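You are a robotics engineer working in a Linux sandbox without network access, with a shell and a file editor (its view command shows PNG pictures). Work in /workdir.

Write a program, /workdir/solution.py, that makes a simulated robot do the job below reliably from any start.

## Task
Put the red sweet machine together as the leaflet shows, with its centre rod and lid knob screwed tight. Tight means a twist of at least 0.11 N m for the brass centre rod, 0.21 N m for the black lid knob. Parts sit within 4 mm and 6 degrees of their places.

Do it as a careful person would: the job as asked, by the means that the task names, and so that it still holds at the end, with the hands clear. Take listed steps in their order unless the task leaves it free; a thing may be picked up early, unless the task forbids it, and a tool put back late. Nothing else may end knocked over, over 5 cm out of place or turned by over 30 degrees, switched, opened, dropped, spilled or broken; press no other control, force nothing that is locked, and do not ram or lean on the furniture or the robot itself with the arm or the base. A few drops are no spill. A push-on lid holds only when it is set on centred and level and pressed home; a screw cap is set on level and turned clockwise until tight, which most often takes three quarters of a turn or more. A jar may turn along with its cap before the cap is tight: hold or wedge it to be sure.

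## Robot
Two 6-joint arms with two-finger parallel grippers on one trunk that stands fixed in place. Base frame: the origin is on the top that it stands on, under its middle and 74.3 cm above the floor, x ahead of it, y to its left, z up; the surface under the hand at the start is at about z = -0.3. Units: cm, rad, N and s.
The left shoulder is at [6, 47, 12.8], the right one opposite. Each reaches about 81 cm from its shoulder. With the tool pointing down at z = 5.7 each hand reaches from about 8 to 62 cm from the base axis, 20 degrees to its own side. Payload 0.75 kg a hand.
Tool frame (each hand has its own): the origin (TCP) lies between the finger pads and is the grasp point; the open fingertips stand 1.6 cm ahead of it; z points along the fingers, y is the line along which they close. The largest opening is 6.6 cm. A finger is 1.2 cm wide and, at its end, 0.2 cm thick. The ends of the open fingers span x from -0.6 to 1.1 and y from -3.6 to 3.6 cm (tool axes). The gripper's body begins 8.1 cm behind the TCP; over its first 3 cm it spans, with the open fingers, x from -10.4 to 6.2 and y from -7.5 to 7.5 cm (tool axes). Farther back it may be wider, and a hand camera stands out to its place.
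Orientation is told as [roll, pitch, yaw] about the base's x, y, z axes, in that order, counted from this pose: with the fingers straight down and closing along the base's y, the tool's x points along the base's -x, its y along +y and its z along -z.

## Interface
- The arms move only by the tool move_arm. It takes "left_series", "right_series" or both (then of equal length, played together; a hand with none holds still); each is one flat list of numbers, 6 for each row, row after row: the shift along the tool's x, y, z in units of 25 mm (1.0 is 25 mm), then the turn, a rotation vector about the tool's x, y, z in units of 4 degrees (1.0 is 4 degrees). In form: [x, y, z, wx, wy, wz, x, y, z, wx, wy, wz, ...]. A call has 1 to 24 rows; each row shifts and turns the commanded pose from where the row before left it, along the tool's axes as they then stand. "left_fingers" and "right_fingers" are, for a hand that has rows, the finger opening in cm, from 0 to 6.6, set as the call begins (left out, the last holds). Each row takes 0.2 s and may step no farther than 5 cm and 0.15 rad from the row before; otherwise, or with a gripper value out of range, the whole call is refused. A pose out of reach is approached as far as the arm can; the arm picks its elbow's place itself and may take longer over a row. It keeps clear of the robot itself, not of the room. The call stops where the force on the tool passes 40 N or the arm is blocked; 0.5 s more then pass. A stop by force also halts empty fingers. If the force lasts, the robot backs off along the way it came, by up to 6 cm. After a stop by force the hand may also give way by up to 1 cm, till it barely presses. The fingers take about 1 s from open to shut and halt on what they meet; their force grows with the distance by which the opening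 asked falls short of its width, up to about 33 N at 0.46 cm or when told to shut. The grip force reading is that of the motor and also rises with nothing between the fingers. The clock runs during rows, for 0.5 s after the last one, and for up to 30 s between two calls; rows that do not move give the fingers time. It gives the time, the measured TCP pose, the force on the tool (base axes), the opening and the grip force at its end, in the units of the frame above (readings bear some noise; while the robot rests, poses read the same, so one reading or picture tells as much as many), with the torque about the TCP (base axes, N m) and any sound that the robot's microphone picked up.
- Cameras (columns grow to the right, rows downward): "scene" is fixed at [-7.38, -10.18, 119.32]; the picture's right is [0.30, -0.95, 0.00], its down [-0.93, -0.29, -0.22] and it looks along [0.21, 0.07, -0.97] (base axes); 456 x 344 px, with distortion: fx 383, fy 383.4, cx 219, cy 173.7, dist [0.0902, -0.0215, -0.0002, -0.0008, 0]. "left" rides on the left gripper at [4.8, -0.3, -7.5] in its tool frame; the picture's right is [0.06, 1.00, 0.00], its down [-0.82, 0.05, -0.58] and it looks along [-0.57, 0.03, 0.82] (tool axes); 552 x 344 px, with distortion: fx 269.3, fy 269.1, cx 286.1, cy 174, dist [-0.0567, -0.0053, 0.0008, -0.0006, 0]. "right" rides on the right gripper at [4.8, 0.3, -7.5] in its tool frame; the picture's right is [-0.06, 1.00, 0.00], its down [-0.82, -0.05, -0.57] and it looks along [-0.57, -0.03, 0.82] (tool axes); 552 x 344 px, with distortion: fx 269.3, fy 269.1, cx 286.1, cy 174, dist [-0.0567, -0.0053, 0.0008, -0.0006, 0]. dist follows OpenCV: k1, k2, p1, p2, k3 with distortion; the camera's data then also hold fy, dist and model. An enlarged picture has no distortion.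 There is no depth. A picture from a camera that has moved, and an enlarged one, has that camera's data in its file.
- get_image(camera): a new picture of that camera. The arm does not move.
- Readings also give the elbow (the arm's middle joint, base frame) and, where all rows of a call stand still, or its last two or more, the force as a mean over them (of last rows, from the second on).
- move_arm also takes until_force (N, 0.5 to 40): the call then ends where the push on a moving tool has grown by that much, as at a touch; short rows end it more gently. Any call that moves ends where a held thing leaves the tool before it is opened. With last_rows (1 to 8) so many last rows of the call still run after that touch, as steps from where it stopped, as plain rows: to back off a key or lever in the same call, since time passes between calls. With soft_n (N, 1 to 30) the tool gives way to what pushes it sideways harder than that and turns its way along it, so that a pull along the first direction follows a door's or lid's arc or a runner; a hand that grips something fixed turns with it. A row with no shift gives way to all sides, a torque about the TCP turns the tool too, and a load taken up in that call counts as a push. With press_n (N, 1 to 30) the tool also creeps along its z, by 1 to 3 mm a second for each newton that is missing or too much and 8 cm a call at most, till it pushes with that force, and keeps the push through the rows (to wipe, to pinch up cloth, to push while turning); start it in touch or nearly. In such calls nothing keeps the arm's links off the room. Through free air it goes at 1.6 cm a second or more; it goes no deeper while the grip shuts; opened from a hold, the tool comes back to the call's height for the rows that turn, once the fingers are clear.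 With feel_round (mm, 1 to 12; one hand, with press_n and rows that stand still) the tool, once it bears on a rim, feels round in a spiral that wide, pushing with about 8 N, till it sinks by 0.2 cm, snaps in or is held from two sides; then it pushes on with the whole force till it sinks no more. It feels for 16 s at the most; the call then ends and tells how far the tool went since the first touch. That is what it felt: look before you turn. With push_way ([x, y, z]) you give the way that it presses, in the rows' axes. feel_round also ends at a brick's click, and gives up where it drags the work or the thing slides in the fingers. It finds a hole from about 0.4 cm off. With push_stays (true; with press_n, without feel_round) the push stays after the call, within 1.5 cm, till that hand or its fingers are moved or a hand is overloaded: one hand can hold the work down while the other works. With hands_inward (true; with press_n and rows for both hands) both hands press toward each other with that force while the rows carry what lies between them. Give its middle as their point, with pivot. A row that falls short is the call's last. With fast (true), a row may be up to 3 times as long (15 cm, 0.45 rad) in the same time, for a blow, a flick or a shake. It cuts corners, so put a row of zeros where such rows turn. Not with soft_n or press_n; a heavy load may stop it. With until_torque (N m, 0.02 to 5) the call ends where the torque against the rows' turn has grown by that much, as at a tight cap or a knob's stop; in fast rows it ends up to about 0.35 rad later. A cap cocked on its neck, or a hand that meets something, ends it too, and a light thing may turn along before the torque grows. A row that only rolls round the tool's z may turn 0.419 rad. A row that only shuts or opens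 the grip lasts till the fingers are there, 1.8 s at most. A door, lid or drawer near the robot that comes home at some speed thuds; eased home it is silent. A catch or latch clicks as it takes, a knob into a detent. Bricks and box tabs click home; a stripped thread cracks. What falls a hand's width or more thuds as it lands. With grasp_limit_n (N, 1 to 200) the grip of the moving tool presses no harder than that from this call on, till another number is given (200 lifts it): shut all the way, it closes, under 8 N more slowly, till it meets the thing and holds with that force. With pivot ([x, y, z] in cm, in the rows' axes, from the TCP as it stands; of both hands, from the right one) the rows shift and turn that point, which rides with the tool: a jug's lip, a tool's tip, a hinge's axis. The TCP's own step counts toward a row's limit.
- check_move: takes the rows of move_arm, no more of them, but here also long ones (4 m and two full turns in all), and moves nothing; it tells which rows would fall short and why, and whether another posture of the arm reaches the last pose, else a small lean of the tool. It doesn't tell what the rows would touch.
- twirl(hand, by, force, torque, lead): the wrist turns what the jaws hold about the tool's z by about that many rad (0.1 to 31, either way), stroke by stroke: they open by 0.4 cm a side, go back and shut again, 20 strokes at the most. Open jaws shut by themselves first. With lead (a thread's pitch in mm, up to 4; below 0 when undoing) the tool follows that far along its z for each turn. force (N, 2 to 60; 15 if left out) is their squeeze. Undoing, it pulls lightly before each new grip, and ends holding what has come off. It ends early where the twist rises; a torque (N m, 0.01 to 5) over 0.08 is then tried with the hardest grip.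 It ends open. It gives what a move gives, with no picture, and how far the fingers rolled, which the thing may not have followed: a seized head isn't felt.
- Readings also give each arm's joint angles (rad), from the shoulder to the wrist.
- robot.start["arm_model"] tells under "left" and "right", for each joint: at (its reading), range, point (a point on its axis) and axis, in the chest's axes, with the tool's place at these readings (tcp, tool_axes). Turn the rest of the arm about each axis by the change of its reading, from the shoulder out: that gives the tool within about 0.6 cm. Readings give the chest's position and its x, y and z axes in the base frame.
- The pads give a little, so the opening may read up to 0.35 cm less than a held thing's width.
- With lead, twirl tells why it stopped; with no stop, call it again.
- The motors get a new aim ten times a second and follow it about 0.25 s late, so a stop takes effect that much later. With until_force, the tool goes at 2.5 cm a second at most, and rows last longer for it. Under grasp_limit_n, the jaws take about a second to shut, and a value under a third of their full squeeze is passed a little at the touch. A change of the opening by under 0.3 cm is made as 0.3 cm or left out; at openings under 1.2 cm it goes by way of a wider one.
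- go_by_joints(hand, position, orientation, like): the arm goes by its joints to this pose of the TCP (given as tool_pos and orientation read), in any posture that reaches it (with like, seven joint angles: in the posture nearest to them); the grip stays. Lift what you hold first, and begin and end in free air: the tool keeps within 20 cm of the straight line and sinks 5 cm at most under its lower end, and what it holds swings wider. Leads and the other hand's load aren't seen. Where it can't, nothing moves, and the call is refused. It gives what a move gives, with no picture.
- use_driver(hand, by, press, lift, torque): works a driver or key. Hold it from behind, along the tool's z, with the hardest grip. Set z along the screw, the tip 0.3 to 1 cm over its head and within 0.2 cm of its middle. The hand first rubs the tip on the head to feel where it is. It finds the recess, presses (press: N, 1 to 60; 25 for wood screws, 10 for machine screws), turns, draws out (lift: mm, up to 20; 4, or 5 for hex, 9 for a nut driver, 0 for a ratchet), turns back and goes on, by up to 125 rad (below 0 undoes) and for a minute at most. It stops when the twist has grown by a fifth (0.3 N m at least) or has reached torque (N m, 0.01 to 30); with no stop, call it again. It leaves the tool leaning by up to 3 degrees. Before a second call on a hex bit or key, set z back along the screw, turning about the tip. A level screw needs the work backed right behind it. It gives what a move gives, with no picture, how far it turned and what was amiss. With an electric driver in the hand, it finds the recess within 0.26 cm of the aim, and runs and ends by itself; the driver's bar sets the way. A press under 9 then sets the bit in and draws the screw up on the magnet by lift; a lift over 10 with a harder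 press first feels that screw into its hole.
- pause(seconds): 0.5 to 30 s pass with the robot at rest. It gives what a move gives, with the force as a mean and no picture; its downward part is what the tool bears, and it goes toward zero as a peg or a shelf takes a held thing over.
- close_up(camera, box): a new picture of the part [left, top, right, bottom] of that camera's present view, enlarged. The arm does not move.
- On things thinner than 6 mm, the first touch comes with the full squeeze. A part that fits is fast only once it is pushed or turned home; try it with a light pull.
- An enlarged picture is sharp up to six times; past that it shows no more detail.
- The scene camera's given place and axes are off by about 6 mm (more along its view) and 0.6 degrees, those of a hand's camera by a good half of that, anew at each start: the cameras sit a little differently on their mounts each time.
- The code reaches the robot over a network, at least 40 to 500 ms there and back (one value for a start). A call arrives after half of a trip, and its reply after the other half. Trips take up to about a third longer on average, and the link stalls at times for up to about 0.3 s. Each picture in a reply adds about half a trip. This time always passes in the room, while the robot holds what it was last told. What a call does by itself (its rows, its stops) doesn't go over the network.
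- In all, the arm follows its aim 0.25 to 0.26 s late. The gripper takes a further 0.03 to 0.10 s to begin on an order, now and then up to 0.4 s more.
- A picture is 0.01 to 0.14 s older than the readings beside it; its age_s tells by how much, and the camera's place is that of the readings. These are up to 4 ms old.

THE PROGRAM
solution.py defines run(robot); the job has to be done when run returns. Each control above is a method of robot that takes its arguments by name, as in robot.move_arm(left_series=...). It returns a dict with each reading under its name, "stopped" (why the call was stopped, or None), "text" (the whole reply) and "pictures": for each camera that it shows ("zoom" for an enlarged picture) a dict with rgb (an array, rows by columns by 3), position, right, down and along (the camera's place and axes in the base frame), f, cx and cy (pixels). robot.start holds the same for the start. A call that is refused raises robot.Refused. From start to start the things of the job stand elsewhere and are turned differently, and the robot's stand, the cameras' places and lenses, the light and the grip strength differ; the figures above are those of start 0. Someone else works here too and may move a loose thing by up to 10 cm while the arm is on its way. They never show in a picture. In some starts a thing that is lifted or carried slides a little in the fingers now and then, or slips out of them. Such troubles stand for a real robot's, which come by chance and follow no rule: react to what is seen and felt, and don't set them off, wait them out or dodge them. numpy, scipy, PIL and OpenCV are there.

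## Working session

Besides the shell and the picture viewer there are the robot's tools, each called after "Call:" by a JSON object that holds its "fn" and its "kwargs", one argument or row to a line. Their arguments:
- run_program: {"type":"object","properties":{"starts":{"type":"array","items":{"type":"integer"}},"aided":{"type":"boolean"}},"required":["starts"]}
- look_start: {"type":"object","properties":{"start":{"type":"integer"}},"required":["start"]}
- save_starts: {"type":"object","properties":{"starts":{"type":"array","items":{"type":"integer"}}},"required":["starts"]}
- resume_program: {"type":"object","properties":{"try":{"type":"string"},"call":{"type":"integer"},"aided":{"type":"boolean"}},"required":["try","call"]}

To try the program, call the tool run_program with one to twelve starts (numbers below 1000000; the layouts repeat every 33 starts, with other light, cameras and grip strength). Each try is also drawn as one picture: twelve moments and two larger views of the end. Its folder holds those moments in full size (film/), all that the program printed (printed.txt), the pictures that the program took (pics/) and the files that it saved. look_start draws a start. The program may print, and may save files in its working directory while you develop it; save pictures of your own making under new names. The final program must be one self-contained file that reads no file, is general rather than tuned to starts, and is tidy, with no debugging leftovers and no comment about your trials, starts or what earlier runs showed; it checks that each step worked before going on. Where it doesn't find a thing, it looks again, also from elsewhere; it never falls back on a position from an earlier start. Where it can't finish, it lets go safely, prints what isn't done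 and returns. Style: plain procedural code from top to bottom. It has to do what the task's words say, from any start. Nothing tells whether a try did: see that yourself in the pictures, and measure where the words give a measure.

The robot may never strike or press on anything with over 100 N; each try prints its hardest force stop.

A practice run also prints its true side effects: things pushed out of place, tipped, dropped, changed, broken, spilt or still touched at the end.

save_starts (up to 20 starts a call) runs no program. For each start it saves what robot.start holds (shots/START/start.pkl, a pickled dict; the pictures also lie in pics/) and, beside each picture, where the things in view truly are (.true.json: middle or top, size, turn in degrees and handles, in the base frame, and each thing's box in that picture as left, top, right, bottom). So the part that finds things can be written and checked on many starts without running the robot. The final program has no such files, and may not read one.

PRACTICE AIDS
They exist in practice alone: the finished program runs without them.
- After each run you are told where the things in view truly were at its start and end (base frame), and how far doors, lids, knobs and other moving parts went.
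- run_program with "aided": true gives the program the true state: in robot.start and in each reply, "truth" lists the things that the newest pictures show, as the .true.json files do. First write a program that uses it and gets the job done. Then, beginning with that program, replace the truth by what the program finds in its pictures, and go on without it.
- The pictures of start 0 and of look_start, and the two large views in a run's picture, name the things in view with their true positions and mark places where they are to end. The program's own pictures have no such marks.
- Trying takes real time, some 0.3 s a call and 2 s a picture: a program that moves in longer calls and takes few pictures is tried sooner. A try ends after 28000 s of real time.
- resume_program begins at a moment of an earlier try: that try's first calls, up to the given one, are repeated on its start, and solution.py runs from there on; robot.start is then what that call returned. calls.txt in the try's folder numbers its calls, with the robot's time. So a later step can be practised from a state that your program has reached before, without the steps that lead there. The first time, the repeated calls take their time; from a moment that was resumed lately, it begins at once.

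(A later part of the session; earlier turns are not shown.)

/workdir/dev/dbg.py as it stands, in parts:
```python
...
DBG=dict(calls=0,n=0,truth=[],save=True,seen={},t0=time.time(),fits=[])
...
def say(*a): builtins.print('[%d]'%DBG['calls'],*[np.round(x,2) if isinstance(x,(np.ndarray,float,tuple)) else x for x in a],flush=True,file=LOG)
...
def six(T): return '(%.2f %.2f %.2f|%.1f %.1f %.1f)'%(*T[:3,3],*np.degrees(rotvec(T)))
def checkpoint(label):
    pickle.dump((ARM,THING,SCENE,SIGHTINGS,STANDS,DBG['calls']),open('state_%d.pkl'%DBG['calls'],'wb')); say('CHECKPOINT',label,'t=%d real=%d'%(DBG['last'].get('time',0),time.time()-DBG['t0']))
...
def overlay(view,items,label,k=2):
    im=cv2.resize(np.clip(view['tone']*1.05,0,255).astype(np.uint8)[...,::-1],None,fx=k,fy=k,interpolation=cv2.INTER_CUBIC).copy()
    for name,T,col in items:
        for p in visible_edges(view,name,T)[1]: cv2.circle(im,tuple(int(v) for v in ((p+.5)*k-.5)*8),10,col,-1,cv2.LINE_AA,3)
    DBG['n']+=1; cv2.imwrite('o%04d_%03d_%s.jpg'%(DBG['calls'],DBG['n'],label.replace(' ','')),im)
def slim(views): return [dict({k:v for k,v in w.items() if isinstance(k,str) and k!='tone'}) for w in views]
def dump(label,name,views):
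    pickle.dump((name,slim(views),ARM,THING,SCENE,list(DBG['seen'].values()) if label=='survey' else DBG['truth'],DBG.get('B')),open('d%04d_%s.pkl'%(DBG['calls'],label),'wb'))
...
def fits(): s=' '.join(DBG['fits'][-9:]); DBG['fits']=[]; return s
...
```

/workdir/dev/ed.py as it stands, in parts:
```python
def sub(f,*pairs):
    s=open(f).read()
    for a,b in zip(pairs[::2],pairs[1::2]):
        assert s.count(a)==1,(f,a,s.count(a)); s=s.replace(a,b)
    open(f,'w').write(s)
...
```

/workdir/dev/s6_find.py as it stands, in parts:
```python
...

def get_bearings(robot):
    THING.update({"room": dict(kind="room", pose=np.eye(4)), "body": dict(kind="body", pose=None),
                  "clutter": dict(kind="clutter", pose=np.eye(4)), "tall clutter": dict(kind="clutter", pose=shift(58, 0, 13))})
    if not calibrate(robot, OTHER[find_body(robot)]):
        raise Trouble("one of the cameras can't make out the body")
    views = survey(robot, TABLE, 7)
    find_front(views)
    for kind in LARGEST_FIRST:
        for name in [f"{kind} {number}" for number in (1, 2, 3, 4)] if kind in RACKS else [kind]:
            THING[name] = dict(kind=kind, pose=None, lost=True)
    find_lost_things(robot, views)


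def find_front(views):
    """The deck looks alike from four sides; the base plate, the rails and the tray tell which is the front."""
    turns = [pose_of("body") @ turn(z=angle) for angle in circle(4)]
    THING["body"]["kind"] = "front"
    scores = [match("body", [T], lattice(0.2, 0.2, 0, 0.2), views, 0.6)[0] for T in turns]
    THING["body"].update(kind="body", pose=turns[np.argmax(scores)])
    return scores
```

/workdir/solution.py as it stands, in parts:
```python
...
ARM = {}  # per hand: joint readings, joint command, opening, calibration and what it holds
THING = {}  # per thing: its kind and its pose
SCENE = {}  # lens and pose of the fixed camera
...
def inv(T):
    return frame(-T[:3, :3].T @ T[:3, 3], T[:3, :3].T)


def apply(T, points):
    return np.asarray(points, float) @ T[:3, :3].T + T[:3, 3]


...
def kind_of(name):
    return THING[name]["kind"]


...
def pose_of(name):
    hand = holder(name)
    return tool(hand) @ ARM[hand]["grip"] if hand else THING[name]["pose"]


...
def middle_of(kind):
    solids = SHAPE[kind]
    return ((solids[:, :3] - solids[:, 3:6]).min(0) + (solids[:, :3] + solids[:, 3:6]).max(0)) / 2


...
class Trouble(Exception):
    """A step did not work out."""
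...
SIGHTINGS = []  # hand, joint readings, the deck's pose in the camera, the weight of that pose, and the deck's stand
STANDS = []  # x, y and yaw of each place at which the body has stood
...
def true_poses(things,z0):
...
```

```bash
cd /workdir/dev; cat dbg.py truth.py build.py off.py ed.py
```

```text
# ======== dev only
import pickle,base64,time,traceback,builtins,os
np.set_printoptions(suppress=True,linewidth=200)
DBG=dict(calls=0,n=0,truth=[],save=True,seen={},t0=time.time(),fits=[])
LOG=open('log.txt','w')
class Spy:
    def __init__(s,r): s.r=r; s.start=r.start; s.Refused=r.Refused; s.note(r.start)
    def note(s,rep):
        if rep.get('truth') and rep.get('pictures'):
            DBG['truth']=rep['truth']
            for t in rep['truth']:
                DBG['seen'][t['name'],tuple(np.round(np.array(t['centre'])/2)) if ('corner' in t['name'] or 'window' in t['name']) else 0]=t
                if 'body' in t['name']: DBG['B']=true_poses([t],0)['body'][0]
    def __getattr__(s,k):
        def f(**a):
            DBG['calls']+=1; rep=getattr(s.r,k)(**a); DBG['last']=rep; s.note(rep)
            if rep.get('stopped'): say('STOP',rep['stopped'])
            for l in rep['text'].splitlines():
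                if 'sound' in l.lower() or 'heard' in l.lower(): say('SOUND',l)
            return rep
        return f
def say(*a): builtins.print('[%d]'%DBG['calls'],*[np.round(x,2) if isinstance(x,(np.ndarray,float,tuple)) else x for x in a],flush=True,file=LOG)
def print(*a): say('PRINT',*a); builtins.print('[%d]'%DBG['calls'],*a)
def six(T): return '(%.2f %.2f %.2f|%.1f %.1f %.1f)'%(*T[:3,3],*np.degrees(rotvec(T)))
def checkpoint(label):
    pickle.dump((ARM,THING,SCENE,SIGHTINGS,STANDS,DBG['calls']),open('state_%d.pkl'%DBG['calls'],'wb')); say('CHECKPOINT',label,'t=%d real=%d'%(DBG['last'].get('time',0),time.time()-DBG['t0']))
def restore():
    a,t,s,si,st,c=pickle.loads(base64.b64decode(STATE)); ARM.update(a); THING.update(t); SCENE.update(s); SIGHTINGS[:]=si; STANDS[:]=st; DBG['calls']=c
def overlay(view,items,label,k=2):
    im=cv2.resize(np.clip(view['tone']*1.05,0,255).astype(np.uint8)[...,::-1],None,fx=k,fy=k,interpolation=cv2.INTER_CUBIC).copy()
    for name,T,col in items:
        for p in visible_edges(view,name,T)[1]: cv2.circle(im,tuple(int(v) for v in ((p+.5)*k-.5)*8),10,col,-1,cv2.LINE_AA,3)
    DBG['n']+=1; cv2.imwrite('o%04d_%03d_%s.jpg'%(DBG['calls'],DBG['n'],label.replace(' ','')),im)
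def slim(views): return [dict({k:v for k,v in w.items() if isinstance(k,str) and k!='tone'}) for w in views]
def dump(label,name,views):
    pickle.dump((name,slim(views),ARM,THING,SCENE,list(DBG['seen'].values()) if label=='survey' else DBG['truth'],DBG.get('B')),open('d%04d_%s.pkl'%(DBG['calls'],label),'wb'))
def true_now(name):
    """true pose of the thing of this kind nearest to the belief, in my world via the body"""
    Ts=[pose_of('body')@inv(DBG['B'])@T for T in true_poses(DBG['truth'],0).get(kind_of(name),[])] if 'B' in DBG else []
    return min(Ts,key=lambda T:apart(T,pose_of(name))[0],default=None)
def versus(name):
    if 'B' not in DBG: return ''
    k=kind_of(name); key=[s for s,v in KINDS.items() if v==k][0]
    mine=apply(inv(pose_of('body'))@pose_of(name),(0,-1.31,2.75) if k=='coin plate' else middle_of(k))
    c=[(apply(inv(DBG['B']),t['centre']),t) for t in DBG['truth'] if key in t['name']]
    if not c: return 'no truth'
    p,t=min(c,key=lambda c:np.linalg.norm(c[0]-mine))
    return 'TRUE %s yaw %d tilt %s  err %s'%(p.round(2),(t['yaw']-np.degrees(yaw_of(DBG['B']))+180)%360-180,t['tilt'],(mine-p).round(2))
def wrap(fn):
    old=globals()[fn.__name__[1:]]; globals()[fn.__name__[1:]]=lambda *a,**k: fn(old,*a,**k)
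@wrap
def _make_view(old,camera,picture): return dict(old(camera,picture),local=1,rgb=cv2.imencode('.jpg',picture['rgb'],[1,97,cv2.IMWRITE_JPEG_SAMPLING_FACTOR,cv2.IMWRITE_JPEG_SAMPLING_FACTOR_444])[1])
@wrap
def _refine(old,name,T,views,spread,about=None,span=0.4):
    f=old(name,T,views,spread,about,span); DBG['fit']=(name,T,f,views); DBG['fits'].append('%s:%.2f/%d'%(name[:2],f['share'],f['count'])); return f
def fits(): s=' '.join(DBG['fits'][-9:]); DBG['fits']=[]; return s
def show(name,before,views,label):
    for v in views: overlay(v,[(name,before,(0,0,255)),(name,pose_of(name),(0,255,0))],label+name)
@wrap
def _fit_held(old,name,views): dump('held',name,views); return old(name,views)
@wrap
def _fit_resting(old,name,views,slack): dump('rest',name,views); return old(name,views,slack)
def measured(label,name,call):
    T=pose_of(name); fits(); M=frame(middle_of(kind_of(name)))
    try: return call()
    finally:
        say(label,name,fits(),six(inv(T@M)@pose_of(name)@M),versus(name))
        if DBG['fit'][0]==name: show(name,T,DBG['fit'][3],label)
@wrap
def _look_again(old,robot,hand,name,earlier): return measured('look',name,lambda:old(robot,hand,name,earlier))
@wrap
def _measure_hold(old,robot,hand): return measured('hold',ARM[hand]['held'],lambda:old(robot,hand))
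@wrap
def _inspect(old,robot,hand,name,goal):
    try: return measured('inspect',name,lambda:old(robot,hand,name,goal))
    finally: say('  off goal',six(inv(pose_of('body')@goal)@DBG['fit'][2]['pose'])); dump('insp',name,DBG['fit'][3])
@wrap
def _pick(old,robot,hand,name,grasp): say('PICK',name,hand,'tilt',grasp['tilt'],apply(grasp['pose'],(0,0,1))); return old(robot,hand,name,grasp)
@wrap
def _grips(old,hand,grasp): say('  width',ARM[hand]['width']); return old(hand,grasp)
@wrap
def _settle(old,robot,hand,T,*a):
    old(robot,hand,T,*a)
    if not DBG.get('screwing'): say('  settled',six(inv(T)@tool(hand)))
@wrap
def _nudge(old,robot,hand,step,**k):
    r=old(robot,hand,step,**k)
    if 'aim' in DBG: o=apply(inv(DBG['aim']),pose_of(ARM[hand]['held'])[:3,3]); DBG['low'].append('(%d %d %.2f|%.0f)'%(o[0]*100,o[1]*100,o[2],r[hand+'_wrist_force'][2]))
    return r
@wrap
def _lower(old,robot,hand,aim,*a,**k):
    DBG.update(aim=aim,low=[])
    try: return old(robot,hand,aim,*a,**k)
    finally: del DBG['aim']; say('  low',''.join(DBG['low']))
@wrap
def _move_body(old,T):
    if DBG.get('ready'): say('BODY MOVED',six(inv(pose_of('body'))@T))
    old(T)
@wrap
def _follow(old,robot,hand,path,press=0,**o):
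    q=ARM[hand]['q']; r=old(robot,hand,path,press,**o)
    if press:
        e=apply(inv(tool(hand,path[-1])),apply(tool(hand),(0,0,1)))-(0,0,1); DBG.setdefault('st',[]).append('%d(%d %d %d)'%(100*r[hand+'_wrist_torque'][2],*(100*e)))
    elif DBG.get('st'): say('  stroke %.1f'%THING[DBG['screwing']]['turned'],' '.join(DBG.pop('st')))
    return r
MOT=open('motion.txt','w')
@wrap
def _play(old,robot,hand,commands,**o):
    a=ARM[hand]; q0=a['q']; r=old(robot,hand,commands,**o)
    builtins.print(DBG['calls'],HANDS.index(hand),int('aim' in DBG),int(bool(a['held'])),*np.round(np.r_[a['command'],a['q'],q0,a['way'],r[hand+'_wrist_force'],r[hand+'_wrist_torque']],4),file=MOT,flush=True); return r
@wrap
def _plan_strokes(old,name): p=old(name); DBG['screwing']=name; say('SCREW',name,p[0],p[1]['tilt'],len(p[2])); return p
@wrap
def _persist(old,robot,*a): DBG.update(ready=True,screwing=None); old(robot,*a); checkpoint(a[1])
@wrap
def _run(old,robot):
    try: old(Spy(robot))
    except Exception: builtins.print('\n'.join(l for l in traceback.format_exc().splitlines() if '^^' not in l and 'lambda' not in l)[-500:])
KINDS={'body':'body','coin':'coin plate','wheel':'wheel','stirrer':'stirrer','rod':'rod','corner post':'post','window':'pane','red lid':'lid','knob':'knob','post rack':'post rack','pane rack':'pane rack','leaflet':'leaflet'}
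def true_poses(things,z0):
    out={}
    for t in things:
        k=[v for s,v in KINDS.items() if s in t['name']][0]; c=np.array(t['centre'])-[0,0,z0]
        T=frame(c)@turn(z=np.radians(t['yaw']))
        if k=='coin plate': T=T@turn(x=np.radians(t['tilt']))@shift(y=1.31)
        if k=='body': T=T@shift(y=1.7)
        out.setdefault(k,[]).append(T@shift(z=-t['size'][2]/2))
    return out
def load_truth(things,z0):
    THING['room']=dict(kind='room',pose=np.eye(4))
    for k,Ts in true_poses(things,z0).items():
        for i,T in enumerate(Ts): THING[k+(' %d'%(i+1) if k in('post','pane') else '')]=dict(kind=k,pose=T)
"""build.py [test.py [state.pkl]] -> ../solution.py"""
import sys,base64,os,glob
d=os.path.dirname(os.path.abspath(__file__))
src=''.join(open(f).read() for f in sorted(glob.glob(d+'/s[0-9]_*.py'))).rstrip()+'\n'
if len(sys.argv)>1:
    src+=open(d+'/truth.py').read()+open(d+'/dbg.py').read()
    src+='STATE=%r\n'%(base64.b64encode(open(sys.argv[2],'rb').read()) if len(sys.argv)>2 else None)+open(d+'/'+sys.argv[1]).read()
open(d+'/../solution.py','w').write(src); compile(src,'solution.py','exec')
"""offline helpers: exec this, then load(dumpfile) -> name, views, truth, B"""
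import glob,pickle,sys,time,json,os
for f in sorted(glob.glob('s[0-9]_*.py'))+['truth.py']: exec(compile(open(f).read(),f,'exec'))
from mont import mont
np.set_printoptions(suppress=True,linewidth=200,precision=2)
def revive(v):
    rgb=cv2.imdecode(v['rgb'],1)
    if 'local' not in v: v=dict(v,blocks=(apply(inv(v['pose']),v['blocks'][0]),v['blocks'][1]))
    return dict(v,rgb=rgb,tone=cv2.GaussianBlur(16*np.sqrt(rgb.astype(np.float32)+4),(0,0),0.8))
def load(f):
    name,views,a,t,s,truth,B=pickle.load(open(f,'rb'))
    for d,n in ((ARM,a),(THING,t),(SCENE,s)): d.clear(); d.update(n)
    return name,[revive(v) for v in views],truth,B
def drawn(view,items,k=2):
    im=cv2.resize(np.clip(view['tone']*1.05,0,255).astype(np.uint8)[...,::-1],None,fx=k,fy=k,interpolation=cv2.INTER_CUBIC).copy()
    for name,T,col in items:
        for p in visible_edges(view,name,T)[1]: cv2.circle(im,tuple(int(v) for v in ((p+.5)*k-.5)*8),10,col,-1,cv2.LINE_AA,3)
    return im
def sub(f,*pairs):
    s=open(f).read()
    for a,b in zip(pairs[::2],pairs[1::2]):
        assert s.count(a)==1,(f,a,s.count(a)); s=s.replace(a,b)
    open(f,'w').write(s)
def redef(f,name,new):
    """replace the top-level def"""
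    import re
    s=open(f).read(); m=re.search(r'^def %s\(.*?(?=^\S|\Z)'%name,s,re.S|re.M); assert m,(f,name)
    open(f,'w').write(s[:m.start()]+(new.strip('\n')+'\n\n\n' if new else '')+s[m.end():])
```

```bash
cd /workdir/dev; cat > a.py <<'E'
from ed import *
sub('dbg.py',
"(ARM,THING,SCENE,SIGHTINGS,STANDS,DBG['calls'])","(ARM,THING,SCENE,SIGHTINGS,DBG['calls'])",
"a,t,s,si,st,c=","a,t,s,si,c=",
" STANDS[:]=st;","",
"def _fit_resting(old,name,views,slack): dump('rest',name,views); return old(name,views,slack)",
'''def _fit_resting(old,name,poses,views): DBG['poses']=poses; dump('rest',name,views); return old(name,poses,views)
@wrap
def _survey(old,robot,area,count): v=old(robot,area,count); say('SURVEY',area[0],count); dump('survey',None,v); return v
def off_truth(kind,T):
    if 'B' not in DBG: return -1
    Ts=[pose_of('body')@inv(DBG['B'])@X for X in true_poses(DBG['seen'].values(),0).get(kind,[])]
    return min([np.linalg.norm((apply(X,middle_of(kind))-apply(T,middle_of(kind)))[:2]) for X in Ts],default=-1)
@wrap
def _guesses(old,name,views,area):
    t=time.process_time(); g=old(name,views,area); say('guess',name,' '.join('%.2f@%.1f'%(s,off_truth(kind_of(name),T)) for s,T in g),'cpu %d'%(time.process_time()-t)); return g
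@wrap
def _confirm(old,robot,name,T):
    fits(); ok=old(robot,name,T); F=DBG['fit'][2]['pose']; say('  confirm',name,ok,fits(),'off %.2f'%off_truth(kind_of(name),F))
    for v in DBG['fit'][3]: overlay(v,[(name,T,(0,0,255)),(name,F,(0,255,0))],'conf'+name)
    return ok
@wrap
def _solve_calibration(old):
    r=old(); say('  calib',SIGHTINGS[-1][0],fits()[-24:],r.round(1)[-5:]); return r
@wrap
def _calibrate(old,robot,hand,*a):
    r=old(robot,hand,*a); say('CALIB',hand,r,six(pose_of('body')),six(DBG['B']) if 'B' in DBG else ''); return r
@wrap
def _find_front(old,views): r=old(views); say('FRONT',six(pose_of('body')),six(DBG['B']) if 'B' in DBG else '')
@wrap
def _get_bearings(old,robot): old(robot); checkpoint('bearings')''',
"""    pickle.dump((name,slim(views),ARM,THING,SCENE,""","""    pickle.dump((name,slim(views),ARM,dict(THING,**({name:dict(THING[name],poses=DBG.get('poses'))} if label=='rest' else {})),SCENE,""")
s=open('s6_find.py').read()
i=s.index('def find_front'); ff=s[i:]; s=s[:i]
ff=ff.replace("    return scores\n","")
s=s.replace("def get_bearings",ff.rstrip()+"\n\n\ndef get_bearings")
open('s6_find.py','w').write(s)
E
python3 a.py; : > none.py; cat > e11.py <<'E'
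def persist(robot,*a): raise Trouble('test end')
E
python3 build.py e11.py; tail -32 s6_find.py; python3 -m pyflakes ../solution.py 2>&1 | head
```

```text
            park(robot, hand)
        views += [photograph(robot, "scene")] + (survey(robot, TABLE, count) if count else [])
        for spot in red_heaps(views):
            THING["body"]["pose"] = frame(spot)
            if calibrate(robot, free_hand(spot)):
                return free_hand(spot)
            THING["body"]["pose"] = None
            SIGHTINGS.clear()
    raise Trouble("the body can't be found")


def find_front(views):
    """The deck looks alike from four sides; the base plate, the rails and the tray tell which is the front."""
    turns = [pose_of("body") @ turn(z=angle) for angle in circle(4)]
    THING["body"]["kind"] = "front"
    scores = [match("body", [T], lattice(0.2, 0.2, 0, 0.2), views, 0.6)[0] for T in turns]
    THING["body"].update(kind="body", pose=turns[np.argmax(scores)])


def get_bearings(robot):
    THING.update({"room": dict(kind="room", pose=np.eye(4)), "body": dict(kind="body", pose=None),
                  "clutter": dict(kind="clutter", pose=np.eye(4)), "tall clutter": dict(kind="clutter", pose=shift(58, 0, 13))})
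    if not calibrate(robot, OTHER[find_body(robot)]):
        raise Trouble("one of the cameras can't make out the body")
    views = survey(robot, TABLE, 7)
    find_front(views)
    for kind in LARGEST_FIRST:
        for name in [f"{kind} {number}" for number in (1, 2, 3, 4)] if kind in RACKS else [kind]:
            THING[name] = dict(kind=kind, pose=None, lost=True)
    find_lost_things(robot, views)
python3.13: No module named pyflakes
```

Call:
{"fn": "run_program", "kwargs": {
  "starts": [45,47,48,49,34,39,41,3],
  "aided": true
}}

```text
start 45: the program ran to its end; ended at 831 s after 264 calls; force stops 0; side effects: none; picture: runs/033_start45/film.png
truly, at the start (base frame, cm): red sweet machine body middle [25.7, 13.4, 6.0], turned -97.0 degrees; grooved corner post middle [34.9, -11.4, 6.1], turned -98.0 degrees; grooved corner post middle [41.6, -12.4, 6.1], turned -98.0 degrees; grooved corner post middle [33.9, -18.3, 6.1], turned -98.0 degrees; grooved corner post middle [40.5, -19.3, 6.1], turned -98.0 degrees; yellow-edged window pane middle [26.1, 33.1, 5.2], turned -104.0 degrees; yellow-edged window pane middle [30.9, 31.8, 5.2], turned -104.0 degrees; yellow-edged window pane middle [36.1, 30.5, 5.2], turned -104.0 degrees; yellow-edged window pane middle [41.0, 29.2, 5.2], turned -104.0 degrees; coin plate middle [6.5, 10.4, 0.6], turned 149.0 degrees; white dispensing wheel middle [43.2, 13.8, 0.3], turned -8.0 degrees; blue stirrer middle [3.1, 26.4, -0.2], turned 110.0 degrees; square red lid middle [7.0, -27.7, 0.5], turned 174.0 degrees; brass centre rod middle [31.1, -3.2, 5.1], turned -60.0 degrees; black lid knob middle [35.3, -30.2, 0.0], turned -110.0 degrees; holed post rack middle [33.9, -14.8, 0.1],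 turned -98.0 degrees
truly, at the end (base frame, cm): red sweet machine body middle [25.7, 13.4, 6.0], turned -97.0 degrees; grooved corner post middle [34.9, -11.4, 6.1], turned -98.0 degrees; grooved corner post middle [41.6, -12.4, 6.1], turned -98.0 degrees; grooved corner post middle [33.9, -18.3, 6.1], turned -98.0 degrees; grooved corner post middle [40.5, -19.3, 6.1], turned -98.0 degrees; yellow-edged window pane middle [26.1, 33.1, 5.2], turned -104.0 degrees; yellow-edged window pane middle [30.9, 31.8, 5.2], turned -104.0 degrees; yellow-edged window pane middle [36.1, 30.5, 5.2], turned -104.0 degrees; yellow-edged window pane middle [41.0, 29.2, 5.2], turned -104.0 degrees; coin plate middle [6.5, 10.4, 0.6], turned 149.0 degrees; white dispensing wheel middle [43.2, 13.8, 0.3], turned -8.0 degrees; blue stirrer middle [3.1, 26.4, -0.2], turned 110.0 degrees; square red lid middle [7.0, -27.7, 0.5], turned 174.0 degrees; brass centre rod middle [31.1, -3.2, 5.1], turned -60.0 degrees; black lid knob middle [35.3, -30.2, 0.0], turned -110.0 degrees; slotted pane rack middle [33.5, 31.1, 0.4], turned -104.0 degrees
[261] Stopped because test end. Not done: coin plate, wheel, stirrer, rod, post, pane, lid, knob.

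start 47: the program did not end by itself; ended at 259 s after 93 calls; force stops 0; side effects: none; picture: runs/033_start47/film.png
truly, at the start (base frame, cm): red sweet machine body middle [32.0, 4.9, 6.2], turned -88.0 degrees; grooved corner post middle [30.1, -9.7, 6.3], turned -91.0 degrees; grooved corner post middle [36.8, -9.8, 6.3], turned -91.0 degrees; grooved corner post middle [29.9, -16.7, 6.3], turned -91.0 degrees; grooved corner post middle [36.6, -16.8, 6.3], turned -91.0 degrees; yellow-edged window pane middle [18.9, 33.1, 5.4], turned -88.0 degrees; yellow-edged window pane middle [23.9, 33.3, 5.4], turned -88.0 degrees; yellow-edged window pane middle [29.3, 33.5, 5.4], turned -88.0 degrees; yellow-edged window pane middle [34.3, 33.7, 5.4], turned -88.0 degrees; coin plate middle [45.3, -25.1, 0.8], turned -169.0 degrees; white dispensing wheel middle [32.8, 20.1, 0.5], turned -98.0 degrees; blue stirrer middle [43.2, 21.3, 0.0], turned -155.0 degrees; square red lid middle [23.8, -35.6, 0.7], turned 76.0 degrees; brass centre rod middle [45.9, -2.5, 5.3], turned -107.0 degrees; black lid knob middle [8.3, 12.2, 0.2], turned 81.0 degrees; holed post rack middle [29.5, -13.2, 0.3], turned -91.0 degrees
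truly, at the end (base frame, cm): red sweet machine body middle [32.0, 4.9, 6.2], turned -88.0 degrees; grooved corner post middle [30.1, -9.7, 6.3], turned -91.0 degrees; grooved corner post middle [36.8, -9.8, 6.3], turned -91.0 degrees; grooved corner post middle [29.9, -16.7, 6.3], turned -91.0 degrees; grooved corner post middle [36.6, -16.8, 6.3], turned -91.0 degrees; yellow-edged window pane middle [18.9, 33.1, 5.4], turned -88.0 degrees; yellow-edged window pane middle [23.9, 33.3, 5.4], turned -88.0 degrees; yellow-edged window pane middle [29.3, 33.5, 5.4], turned -88.0 degrees; yellow-edged window pane middle [34.3, 33.7, 5.4], turned -88.0 degrees; coin plate middle [45.3, -25.1, 0.8], turned -169.0 degrees; white dispensing wheel middle [32.8, 20.1, 0.5], turned -98.0 degrees; blue stirrer middle [43.2, 21.3, 0.0], turned -155.0 degrees; square red lid middle [23.8, -35.6, 0.7], turned 76.0 degrees; brass centre rod middle [45.9, -2.5, 5.3], turned -107.0 degrees; black lid knob middle [8.3, 12.2, 0.2], turned 81.0 degrees; holed post rack middle [29.5, -13.2, 0.3], turned -91.0 degrees

start 48: the program ran to its end; ended at 514 s after 164 calls; force stops 0; side effects: none; picture: runs/033_start48/film.png
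truly, at the start (base frame, cm): red sweet machine body middle [28.7, 10.0, 6.2], turned -88.0 degrees; grooved corner post middle [32.1, -8.2, 6.4], turned -86.0 degrees; grooved corner post middle [38.8, -7.8, 6.4], turned -86.0 degrees; grooved corner post middle [32.6, -15.2, 6.4], turned -86.0 degrees; grooved corner post middle [39.3, -14.7, 6.4], turned -86.0 degrees; yellow-edged window pane middle [30.9, 35.7, 5.4], turned -82.0 degrees; yellow-edged window pane middle [35.8, 36.4, 5.4], turned -82.0 degrees; yellow-edged window pane middle [41.2, 37.2, 5.4], turned -82.0 degrees; yellow-edged window pane middle [46.1, 37.9, 5.4], turned -82.0 degrees; coin plate middle [10.3, -2.8, 0.8], turned -68.0 degrees; white dispensing wheel middle [19.5, 24.5, 0.6], turned -87.0 degrees; blue stirrer middle [10.1, 9.6, 0.1], turned -175.0 degrees; square red lid middle [32.2, -31.2, 0.8], turned -87.0 degrees; brass centre rod middle [45.2, 9.2, 5.4], turned -73.0 degrees; black lid knob middle [44.3, 1.8, 0.3], turned -137.0 degrees; holed post rack middle [31.9, -11.7, 0.4], turned -86.0 degrees
truly, at the end (base frame, cm): red sweet machine body middle [28.7, 10.0, 6.2], turned -88.0 degrees; grooved corner post middle [32.1, -8.2, 6.4], turned -86.0 degrees; grooved corner post middle [38.8, -7.8, 6.4], turned -86.0 degrees; grooved corner post middle [32.6, -15.2, 6.4], turned -86.0 degrees; grooved corner post middle [39.3, -14.7, 6.4], turned -86.0 degrees; yellow-edged window pane middle [30.9, 35.7, 5.4], turned -82.0 degrees; yellow-edged window pane middle [35.8, 36.4, 5.4], turned -82.0 degrees; yellow-edged window pane middle [41.2, 37.2, 5.4], turned -82.0 degrees; yellow-edged window pane middle [46.1, 37.9, 5.4], turned -82.0 degrees; coin plate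 middle [10.3, -2.8, 0.8], turned -68.0 degrees; white dispensing wheel middle [19.5, 24.5, 0.6], turned -87.0 degrees; blue stirrer middle [10.1, 9.6, 0.1], turned -175.0 degrees; square red lid middle [32.2, -31.2, 0.8], turned -87.0 degrees; brass centre rod middle [45.2, 9.2, 5.4], turned -73.0 degrees; black lid knob middle [44.3, 1.8, 0.3], turned -137.0 degrees; slotted pane rack middle [38.5, 36.8, 0.7], turned -82.0 degrees
[160] Stopped because test end. Not done: coin plate, wheel, stirrer, rod, post, pane, lid, knob.

start 49: the program ran to its end; ended at 526 s after 166 calls; force stops 0; side effects: none; picture: runs/033_start49/film.png
truly, at the start (base frame, cm): red sweet machine body middle [31.1, 9.4, 6.0], turned -79.0 degrees; grooved corner post middle [26.7, -9.4, 6.1], turned -67.0 degrees; grooved corner post middle [32.9, -6.8, 6.1], turned -67.0 degrees; grooved corner post middle [29.4, -15.8, 6.1], turned -67.0 degrees; grooved corner post middle [35.6, -13.2, 6.1], turned -67.0 degrees; yellow-edged window pane middle [8.5, 25.7, 5.2], turned -66.0 degrees; yellow-edged window pane middle [13.1, 27.7, 5.2], turned -66.0 degrees; yellow-edged window pane middle [18.0, 30.0, 5.2], turned -66.0 degrees; yellow-edged window pane middle [22.5, 32.0, 5.2], turned -66.0 degrees; coin plate middle [54.4, -14.7, 0.6], turned -140.0 degrees; white dispensing wheel middle [35.5, 29.1, 0.3], turned -97.0 degrees; blue stirrer middle [12.3, 9.0, -0.2], turned -11.0 degrees; square red lid middle [32.4, -32.0, 0.5], turned -140.0 degrees; brass centre rod middle [44.6, -4.5, 5.1], turned -69.0 degrees; black lid knob middle [47.9, 4.6, 0.0], turned 25.0 degrees; holed post rack middle [27.6, -12.8, 0.1], turned -67.0 degrees
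truly, at the end (base frame, cm): red sweet machine body middle [31.1, 9.4, 6.0], turned -79.0 degrees; grooved corner post middle [26.7, -9.4, 6.1], turned -67.0 degrees; grooved corner post middle [32.9, -6.8, 6.1], turned -67.0 degrees; grooved corner post middle [29.4, -15.8, 6.1], turned -67.0 degrees; grooved corner post middle [35.6, -13.2, 6.1], turned -67.0 degrees; yellow-edged window pane middle [8.5, 25.7, 5.2], turned -66.0 degrees; yellow-edged window pane middle [13.1, 27.7, 5.2], turned -66.0 degrees; yellow-edged window pane middle [18.0, 30.0, 5.2], turned -66.0 degrees; yellow-edged window pane middle [22.5, 32.0, 5.2], turned -66.0 degrees; coin plate middle [54.4, -14.7, 0.6], turned -140.0 degrees; white dispensing wheel middle [35.5, 29.1, 0.3], turned -97.0 degrees; blue stirrer middle [12.3, 9.0, -0.2], turned -11.0 degrees; square red lid middle [32.4, -32.0, 0.5], turned -140.0 degrees; brass centre rod middle [44.6, -4.5, 5.1], turned -69.0 degrees; black lid knob middle [47.9, 4.6, 0.0], turned 25.0 degrees; slotted pane rack middle [15.5, 28.8, 0.4], turned -66.0 degrees
[162] Stopped because test end. Not done: coin plate, wheel, stirrer, rod, post, pane, lid, knob.

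start 34: the program ran to its end; ended at 855 s after 282 calls; force stops 0; side effects: none; picture: runs/033_start34/film.png
truly, at the start (base frame, cm): red sweet machine body middle [37.6, 14.9, 5.9], turned 94.0 degrees; grooved corner post middle [37.4, -12.1, 6.0], turned -91.0 degrees; grooved corner post middle [44.1, -12.2, 6.0], turned -91.0 degrees; grooved corner post middle [37.3, -19.1, 6.0], turned -91.0 degrees; grooved corner post middle [44.0, -19.2, 6.0], turned -91.0 degrees; yellow-edged window pane middle [28.8, 38.0, 5.1], turned -115.0 degrees; yellow-edged window pane middle [33.3, 35.9, 5.1], turned -115.0 degrees; yellow-edged window pane middle [38.2, 33.6, 5.1], turned -115.0 degrees; yellow-edged window pane middle [42.8, 31.5, 5.1], turned -115.0 degrees; coin plate middle [28.5, 2.0, 0.5], turned 123.0 degrees; white dispensing wheel middle [15.4, 0.1, 0.2], turned 108.0 degrees; blue stirrer middle [2.4, 16.4, -0.3], turned 95.0 degrees; square red lid middle [34.1, -41.6, 0.4], turned 46.0 degrees; brass centre rod middle [47.7, 0.4, 5.0], turned -82.0 degrees; black lid knob middle [19.5, 13.0, -0.1], turned -146.0 degrees; holed post rack middle [36.9, -15.6, 0.0], turned -91.0 degrees
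truly, at the end (base frame, cm): red sweet machine body middle [37.6, 14.9, 5.9], turned 94.0 degrees; grooved corner post middle [37.4, -12.1, 6.0], turned -91.0 degrees; grooved corner post middle [44.1, -12.2, 6.0], turned -91.0 degrees; grooved corner post middle [37.3, -19.1, 6.0], turned -91.0 degrees; grooved corner post middle [44.0, -19.2, 6.0], turned -91.0 degrees; yellow-edged window pane middle [28.8, 38.0, 5.1], turned -115.0 degrees; yellow-edged window pane middle [33.3, 35.9, 5.1], turned -115.0 degrees; yellow-edged window pane middle [38.2, 33.6, 5.1], turned -115.0 degrees; yellow-edged window pane middle [42.8, 31.5, 5.1], turned -115.0 degrees; coin plate middle [28.5, 2.0, 0.5], turned 123.0 degrees; white dispensing wheel middle [15.4, 0.1, 0.2], turned 108.0 degrees; blue stirrer middle [2.4, 16.4, -0.3], turned 95.0 degrees; square red lid middle [34.1, -41.6, 0.4], turned 46.0 degrees; brass centre rod middle [47.7, 0.4, 5.0], turned -82.0 degrees; black lid knob middle [19.5, 13.0, -0.1], turned -146.0 degrees; slotted pane rack middle [35.8, 34.8, 0.3], turned -115.0 degrees
[279] Stopped because the leaflet can't be found. Not done: coin plate, wheel, stirrer, rod, post, pane, lid, knob.

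start 39: the program ran to its end; ended at 930 s after 337 calls; force stops 0; side effects: none; picture: runs/033_start39/film.png
truly, at the start (base frame, cm): red sweet machine body middle [28.8, 6.4, 6.7], turned -88.0 degrees; grooved corner post middle [22.4, -8.7, 6.8], turned -80.0 degrees; grooved corner post middle [29.0, -7.6, 6.8], turned -80.0 degrees; grooved corner post middle [23.6, -15.6, 6.8], turned -80.0 degrees; grooved corner post middle [30.2, -14.5, 6.8], turned -80.0 degrees; yellow-edged window pane middle [28.7, 31.7, 5.9], turned -62.0 degrees; yellow-edged window pane middle [33.2, 34.1, 5.9], turned -62.0 degrees; yellow-edged window pane middle [37.9, 36.6, 5.9], turned -62.0 degrees; yellow-edged window pane middle [42.4, 38.9, 5.9], turned -62.0 degrees; coin plate middle [44.2, 1.9, 1.3], turned 26.0 degrees; white dispensing wheel middle [10.0, 21.3, 1.0], turned 2.0 degrees; blue stirrer middle [34.3, 20.0, 0.5], turned -95.0 degrees; square red lid middle [40.2, -37.4, 1.2], turned 69.0 degrees; brass centre rod middle [41.9, -10.0, 5.8], turned -112.0 degrees; black lid knob middle [12.0, 8.2, 0.7], turned 125.0 degrees; holed post rack middle [22.5, -12.2, 0.8], turned -80.0 degrees
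truly, at the end (base frame, cm): red sweet machine body middle [28.8, 6.4, 6.7], turned -88.0 degrees; grooved corner post middle [22.4, -8.7, 6.8], turned -80.0 degrees; grooved corner post middle [29.0, -7.6, 6.8], turned -80.0 degrees; grooved corner post middle [23.6, -15.6, 6.8], turned -80.0 degrees; grooved corner post middle [30.2, -14.5, 6.8], turned -80.0 degrees; yellow-edged window pane middle [28.7, 31.7, 5.9], turned -62.0 degrees; yellow-edged window pane middle [33.2, 34.1, 5.9], turned -62.0 degrees; yellow-edged window pane middle [37.9, 36.6, 5.9], turned -62.0 degrees; yellow-edged window pane middle [42.4, 38.9, 5.9], turned -62.0 degrees; coin plate middle [44.2, 1.9, 1.3], turned 26.0 degrees; white dispensing wheel middle [10.0, 21.3, 1.0], turned 2.0 degrees; blue stirrer middle [34.3, 20.0, 0.5], turned -95.0 degrees; square red lid middle [40.2, -37.4, 1.2], turned 69.0 degrees; brass centre rod middle [41.9, -10.0, 5.8], turned -112.0 degrees; black lid knob middle [12.0, 8.2, 0.7], turned 125.0 degrees; slotted pane rack middle [35.5, 35.3, 1.1], turned -62.0 degrees
[334] Stopped because the pane 2 can't be found. Not done: coin plate, wheel, stirrer, rod, post, pane, lid, knob.

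start 41: the program did not end by itself; ended at 241 s after 91 calls; force stops 0; side effects: none; picture: runs/033_start41/film.png
truly, at the start (base frame, cm): red sweet machine body middle [34.3, 7.3, 6.2], turned -93.0 degrees; grooved corner post middle [31.8, -12.6, 6.4], turned -95.0 degrees; grooved corner post middle [38.5, -13.2, 6.4], turned -95.0 degrees; grooved corner post middle [31.1, -19.5, 6.4], turned -95.0 degrees; grooved corner post middle [37.8, -20.2, 6.4], turned -95.0 degrees; yellow-edged window pane middle [36.5, 32.5, 5.4], turned -75.0 degrees; yellow-edged window pane middle [41.4, 33.7, 5.4], turned -75.0 degrees; yellow-edged window pane middle [46.6, 35.1, 5.4], turned -75.0 degrees; yellow-edged window pane middle [51.4, 36.4, 5.4], turned -75.0 degrees; coin plate middle [48.7, -9.0, 0.8], turned -62.0 degrees; white dispensing wheel middle [13.3, -2.4, 0.6], turned -87.0 degrees; blue stirrer middle [39.1, 20.5, 0.1], turned -94.0 degrees; square red lid middle [24.5, -37.1, 0.8], turned 161.0 degrees; brass centre rod middle [29.1, -4.9, 5.4], turned -93.0 degrees; black lid knob middle [47.5, -22.2, 0.3], turned 173.0 degrees; holed post rack middle [31.0, -16.0, 0.4], turned -95.0 degrees
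truly, at the end (base frame, cm): red sweet machine body middle [34.3, 7.3, 6.2], turned -93.0 degrees; grooved corner post middle [31.8, -12.6, 6.4], turned -95.0 degrees; grooved corner post middle [38.5, -13.2, 6.4], turned -95.0 degrees; grooved corner post middle [31.1, -19.5, 6.4], turned -95.0 degrees; grooved corner post middle [37.8, -20.2, 6.4], turned -95.0 degrees; yellow-edged window pane middle [36.5, 32.5, 5.4], turned -75.0 degrees; yellow-edged window pane middle [41.4, 33.7, 5.4], turned -75.0 degrees; yellow-edged window pane middle [46.6, 35.1, 5.4], turned -75.0 degrees; yellow-edged window pane middle [51.4, 36.4, 5.4], turned -75.0 degrees; coin plate middle [48.7, -9.0, 0.8], turned -62.0 degrees; white dispensing wheel middle [13.3, -2.4, 0.6], turned -87.0 degrees; blue stirrer middle [39.1, 20.5, 0.1], turned -94.0 degrees; square red lid middle [24.5, -37.1, 0.8], turned 161.0 degrees; brass centre rod middle [29.1, -4.9, 5.4], turned -93.0 degrees; black lid knob middle [47.5, -22.2, 0.3], turned 173.0 degrees; holed post rack middle [31.0, -16.0, 0.4], turned -95.0 degrees

start 3: the program ran to its end; ended at 581 s after 174 calls; force stops 0; side effects: none; picture: runs/033_start3/film.png
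truly, at the start (base frame, cm): red sweet machine body middle [23.5, -14.3, 6.5], turned -101.0 degrees; grooved corner post middle [27.8, -32.9, 6.7], turned -84.0 degrees; grooved corner post middle [34.5, -32.3, 6.7], turned -84.0 degrees; grooved corner post middle [28.5, -39.9, 6.7], turned -84.0 degrees; grooved corner post middle [35.2, -39.2, 6.7], turned -84.0 degrees; yellow-edged window pane middle [14.5, 17.3, 5.7], turned -90.0 degrees; yellow-edged window pane middle [19.5, 17.3, 5.7], turned -90.0 degrees; yellow-edged window pane middle [24.9, 17.3, 5.7], turned -90.0 degrees; yellow-edged window pane middle [29.9, 17.3, 5.7], turned -90.0 degrees; coin plate middle [41.1, -10.4, 1.1], turned 69.0 degrees; white dispensing wheel middle [20.6, 1.4, 0.9], turned -84.0 degrees; blue stirrer middle [47.4, 5.8, 0.4], turned 69.0 degrees; square red lid middle [24.8, -56.1, 1.1], turned -116.0 degrees; black lid knob middle [51.6, -33.9, 0.6], turned -25.0 degrees; holed post rack middle [27.6, -36.4, 0.7], turned -84.0 degrees; slotted pane rack middle [22.2, 17.3, 1.0], turned -90.0 degrees
truly, at the end (base frame, cm): red sweet machine body middle [23.5, -14.3, 6.5], turned -101.0 degrees; grooved corner post middle [27.8, -32.9, 6.7], turned -84.0 degrees; grooved corner post middle [34.5, -32.3, 6.7], turned -84.0 degrees; grooved corner post middle [28.5, -39.9, 6.7], turned -84.0 degrees; grooved corner post middle [35.2, -39.2, 6.7], turned -84.0 degrees; yellow-edged window pane middle [14.5, 17.3, 5.7], turned -90.0 degrees; yellow-edged window pane middle [19.5, 17.3, 5.7], turned -90.0 degrees; yellow-edged window pane middle [24.9, 17.3, 5.7], turned -90.0 degrees; yellow-edged window pane middle [29.9, 17.3, 5.7], turned -90.0 degrees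; coin plate middle [41.1, -10.4, 1.1], turned 69.0 degrees; white dispensing wheel middle [20.6, 1.4, 0.9], turned -84.0 degrees; blue stirrer middle [47.4, 5.8, 0.4], turned 69.0 degrees; square red lid middle [24.8, -56.1, 1.1], turned -116.0 degrees; brass centre rod middle [50.0, -16.7, 5.7], turned -71.0 degrees; black lid knob middle [51.6, -33.9, 0.6], turned -25.0 degrees; holed post rack middle [27.6, -36.4, 0.7], turned -84.0 degrees
[171] Stopped because test end. Not done: coin plate, wheel, stirrer, rod, post, pane, lid, knob.
```

```bash
cd /workdir/runs; ls 033_start47 | head -20; tail -5 033_start47/printed.txt; tail -3 033_start47/calls.txt | cut -c1-200; for s in 47 41 48; do echo == $s; grep -v "calib " 033_start$s/log.txt | cut -c1-170; done; dmesg 2>/dev/null | tail -3
```

```text
calls.txt
d0081_survey.pkl
d0086_rest.pkl
d0091_rest.pkl
film
film.png
log.txt
motion.txt
o0086_001_confleaflet.jpg
o0091_002_confpostrack.jpg
pics
printed.txt
solution.py
91 254.1 s close_up
92 258.2 s move_arm
93 258.8 s close_up
== 47
[22] CALIB left True (33.88 4.70 0.00|0.0 0.0 1.4) (33.70 4.96 -0.65|0.0 0.0 -88.0)
[41] CALIB right True (33.94 4.78 0.00|0.0 0.0 1.5) (33.70 4.96 -0.65|0.0 0.0 -88.0)
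[81] SURVEY [26 -4  0] 7
[81] FRONT (33.94 4.78 0.00|0.0 0.0 -88.5) (33.70 4.96 -0.65|0.0 0.0 -88.0)
[81] guess leaflet 0.25@0.6 0.23@5.7 0.20@11.7 cpu 6
[86]   confirm leaflet True le:0.63/103 le:0.62/49 le:0.68/57 off 0.34
[86] guess post rack 0.44@0.5 0.28@6.3 0.27@46.4 cpu 12
[91]   confirm post rack True po:0.72/147 po:0.82/77 po:0.87/97 off 0.12
[91] guess post 1 0.20@0.1 0.18@0.1 0.16@0.0 cpu 0
== 41
[24] CALIB left True (35.69 7.57 0.00|0.0 0.0 -2.2) (36.00 7.21 -0.65|-0.0 -0.0 -93.0)
[41] CALIB right True (35.54 7.42 0.00|0.0 0.0 -2.4) (36.00 7.21 -0.65|-0.0 -0.0 -93.0)
[75] SURVEY [26 -4  0] 7
[75] FRONT (35.54 7.42 0.00|-0.0 -0.0 -92.4) (36.00 7.21 -0.65|-0.0 -0.0 -93.0)
[75] guess leaflet 0.29@-1.0 0.19@-1.0 0.18@-1.0 cpu 6
[80]   confirm leaflet False le:0.54/85 le:0.64/38 le:0.45/43 off 0.23
[85]   confirm leaflet False le:0.40/68 le:0.37/34 le:0.48/38 off 10.39
[90]   confirm leaflet False le:0.52/74 le:0.35/24 le:0.67/50 off 5.11
[90] guess post rack 0.45@0.8 0.31@52.5 0.30@6.3 cpu 12
== 48
[25] CALIB left True (29.68 9.73 0.00|0.0 0.0 1.6) (30.40 10.06 -0.65|0.0 0.0 -88.0)
[43] CALIB right True (30.05 10.25 0.00|0.0 0.0 2.2) (30.40 10.06 -0.65|0.0 0.0 -88.0)
[81] SURVEY [26 -4  0] 7
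[81] FRONT (30.05 10.25 0.00|0.0 0.0 -87.8) (30.40 10.06 -0.65|0.0 0.0 -88.0)
[81] guess leaflet 0.29@0.4 0.22@5.3 0.20@11.3 cpu 6
[86]   confirm leaflet True le:0.68/92 le:0.68/54 le:0.73/41 off 0.20
[86] guess post rack 0.40@0.8 0.31@48.9 0.28@5.8 cpu 75
[91]   confirm post rack True po:0.70/130 po:0.70/62 po:0.75/73 off 0.15
[91] guess post 1 0.19@0.1 0.19@0.2 0.17@1.1 cpu 0
[95]   confirm post 1 True po:0.80/198 po:0.89/110 po:0.84/104 off 0.14
[95] guess post 2 0.18@0.2 0.15@0.1 0.15@0.1 cpu 0
[99]   confirm post 2 True po:0.84/204 po:0.90/109 po:0.69/85 off 0.18
[99] guess post 3 0.15@0.1 0.15@0.1 0.14@1.1 cpu 0
[103]   confirm post 3 True po:0.77/192 po:0.80/99 po:0.90/111 off 0.17
[103] guess post 4 0.14@0.1 0.04@7.8 0.04@7.8 cpu 0
[107]   confirm post 4 True po:0.69/171 po:0.87/108 po:0.84/104 off 0.16
[107] guess pane rack 0.41@0.1 0.26@65.4 0.23@7.1 cpu 7
[112]   confirm pane rack True pa:0.94/177 pa:0.98/93 pa:0.99/92 off 0.12
[112] guess pane 1 0.17@0.1 0.16@0.1 0.14@0.2 cpu 0
[116]   confirm pane 1 True pa:0.70/141 pa:0.87/87 pa:0.74/75 off 0.06
[116] guess pane 2 0.16@0.1 0.14@0.2 0.13@0.2 cpu 0
[121]   confirm pane 2 True pa:0.89/184 pa:0.94/97 pa:0.86/89 off 0.14
[121] guess pane 3 0.14@0.2 0.13@0.2 cpu 0
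[126]   confirm pane 3 True pa:0.61/125 pa:0.55/57 pa:0.63/65 off 0.08
[126] guess pane 4 0.13@0.2 cpu 0
[131]   confirm pane 4 True pa:0.67/139 pa:0.77/79 pa:0.88/91 off 0.22
[131] guess lid 0.38@0.0 0.17@44.0 0.15@42.6 cpu 3
[136]   confirm lid True li:0.77/283 li:0.95/186 li:0.93/160 off 0.24
[136] guess wheel 0.37@0.2 0.15@17.7 0.14@2.9 cpu 5
[141]   confirm wheel True wh:0.62/262 wh:0.83/175 wh:0.77/164 off 0.06
[141] guess rod 0.29@0.5 0.16@34.8 0.11@7.5 cpu 0
[145]   confirm rod True ro:0.53/162 ro:0.83/130 ro:0.82/122 off 0.15
[145] guess coin plate 0.35@0.2 0.16@26.5 0.16@5.1 cpu 8
[150]   confirm coin plate True co:0.70/119 co:0.93/78 co:0.80/69 off 0.12
[150] guess stirrer 0.34@0.4 0.15@34.7 0.12@18.3 cpu 1
[156]   confirm stirrer True st:0.65/155 st:0.72/85 st:0.93/112 off 0.06
[156] guess knob 0.23@0.0 0.14@43.5 0.14@7.4 cpu 0
[160]   confirm knob True kn:0.68/63 kn:0.73/35 kn:0.87/39 off 0.14
[160] CHECKPOINT bearings t=0 real=1483
[160] PRINT Stopped because test end. Not done: coin plate, wheel, stirrer, rod, post, pane, lid, knob.
```

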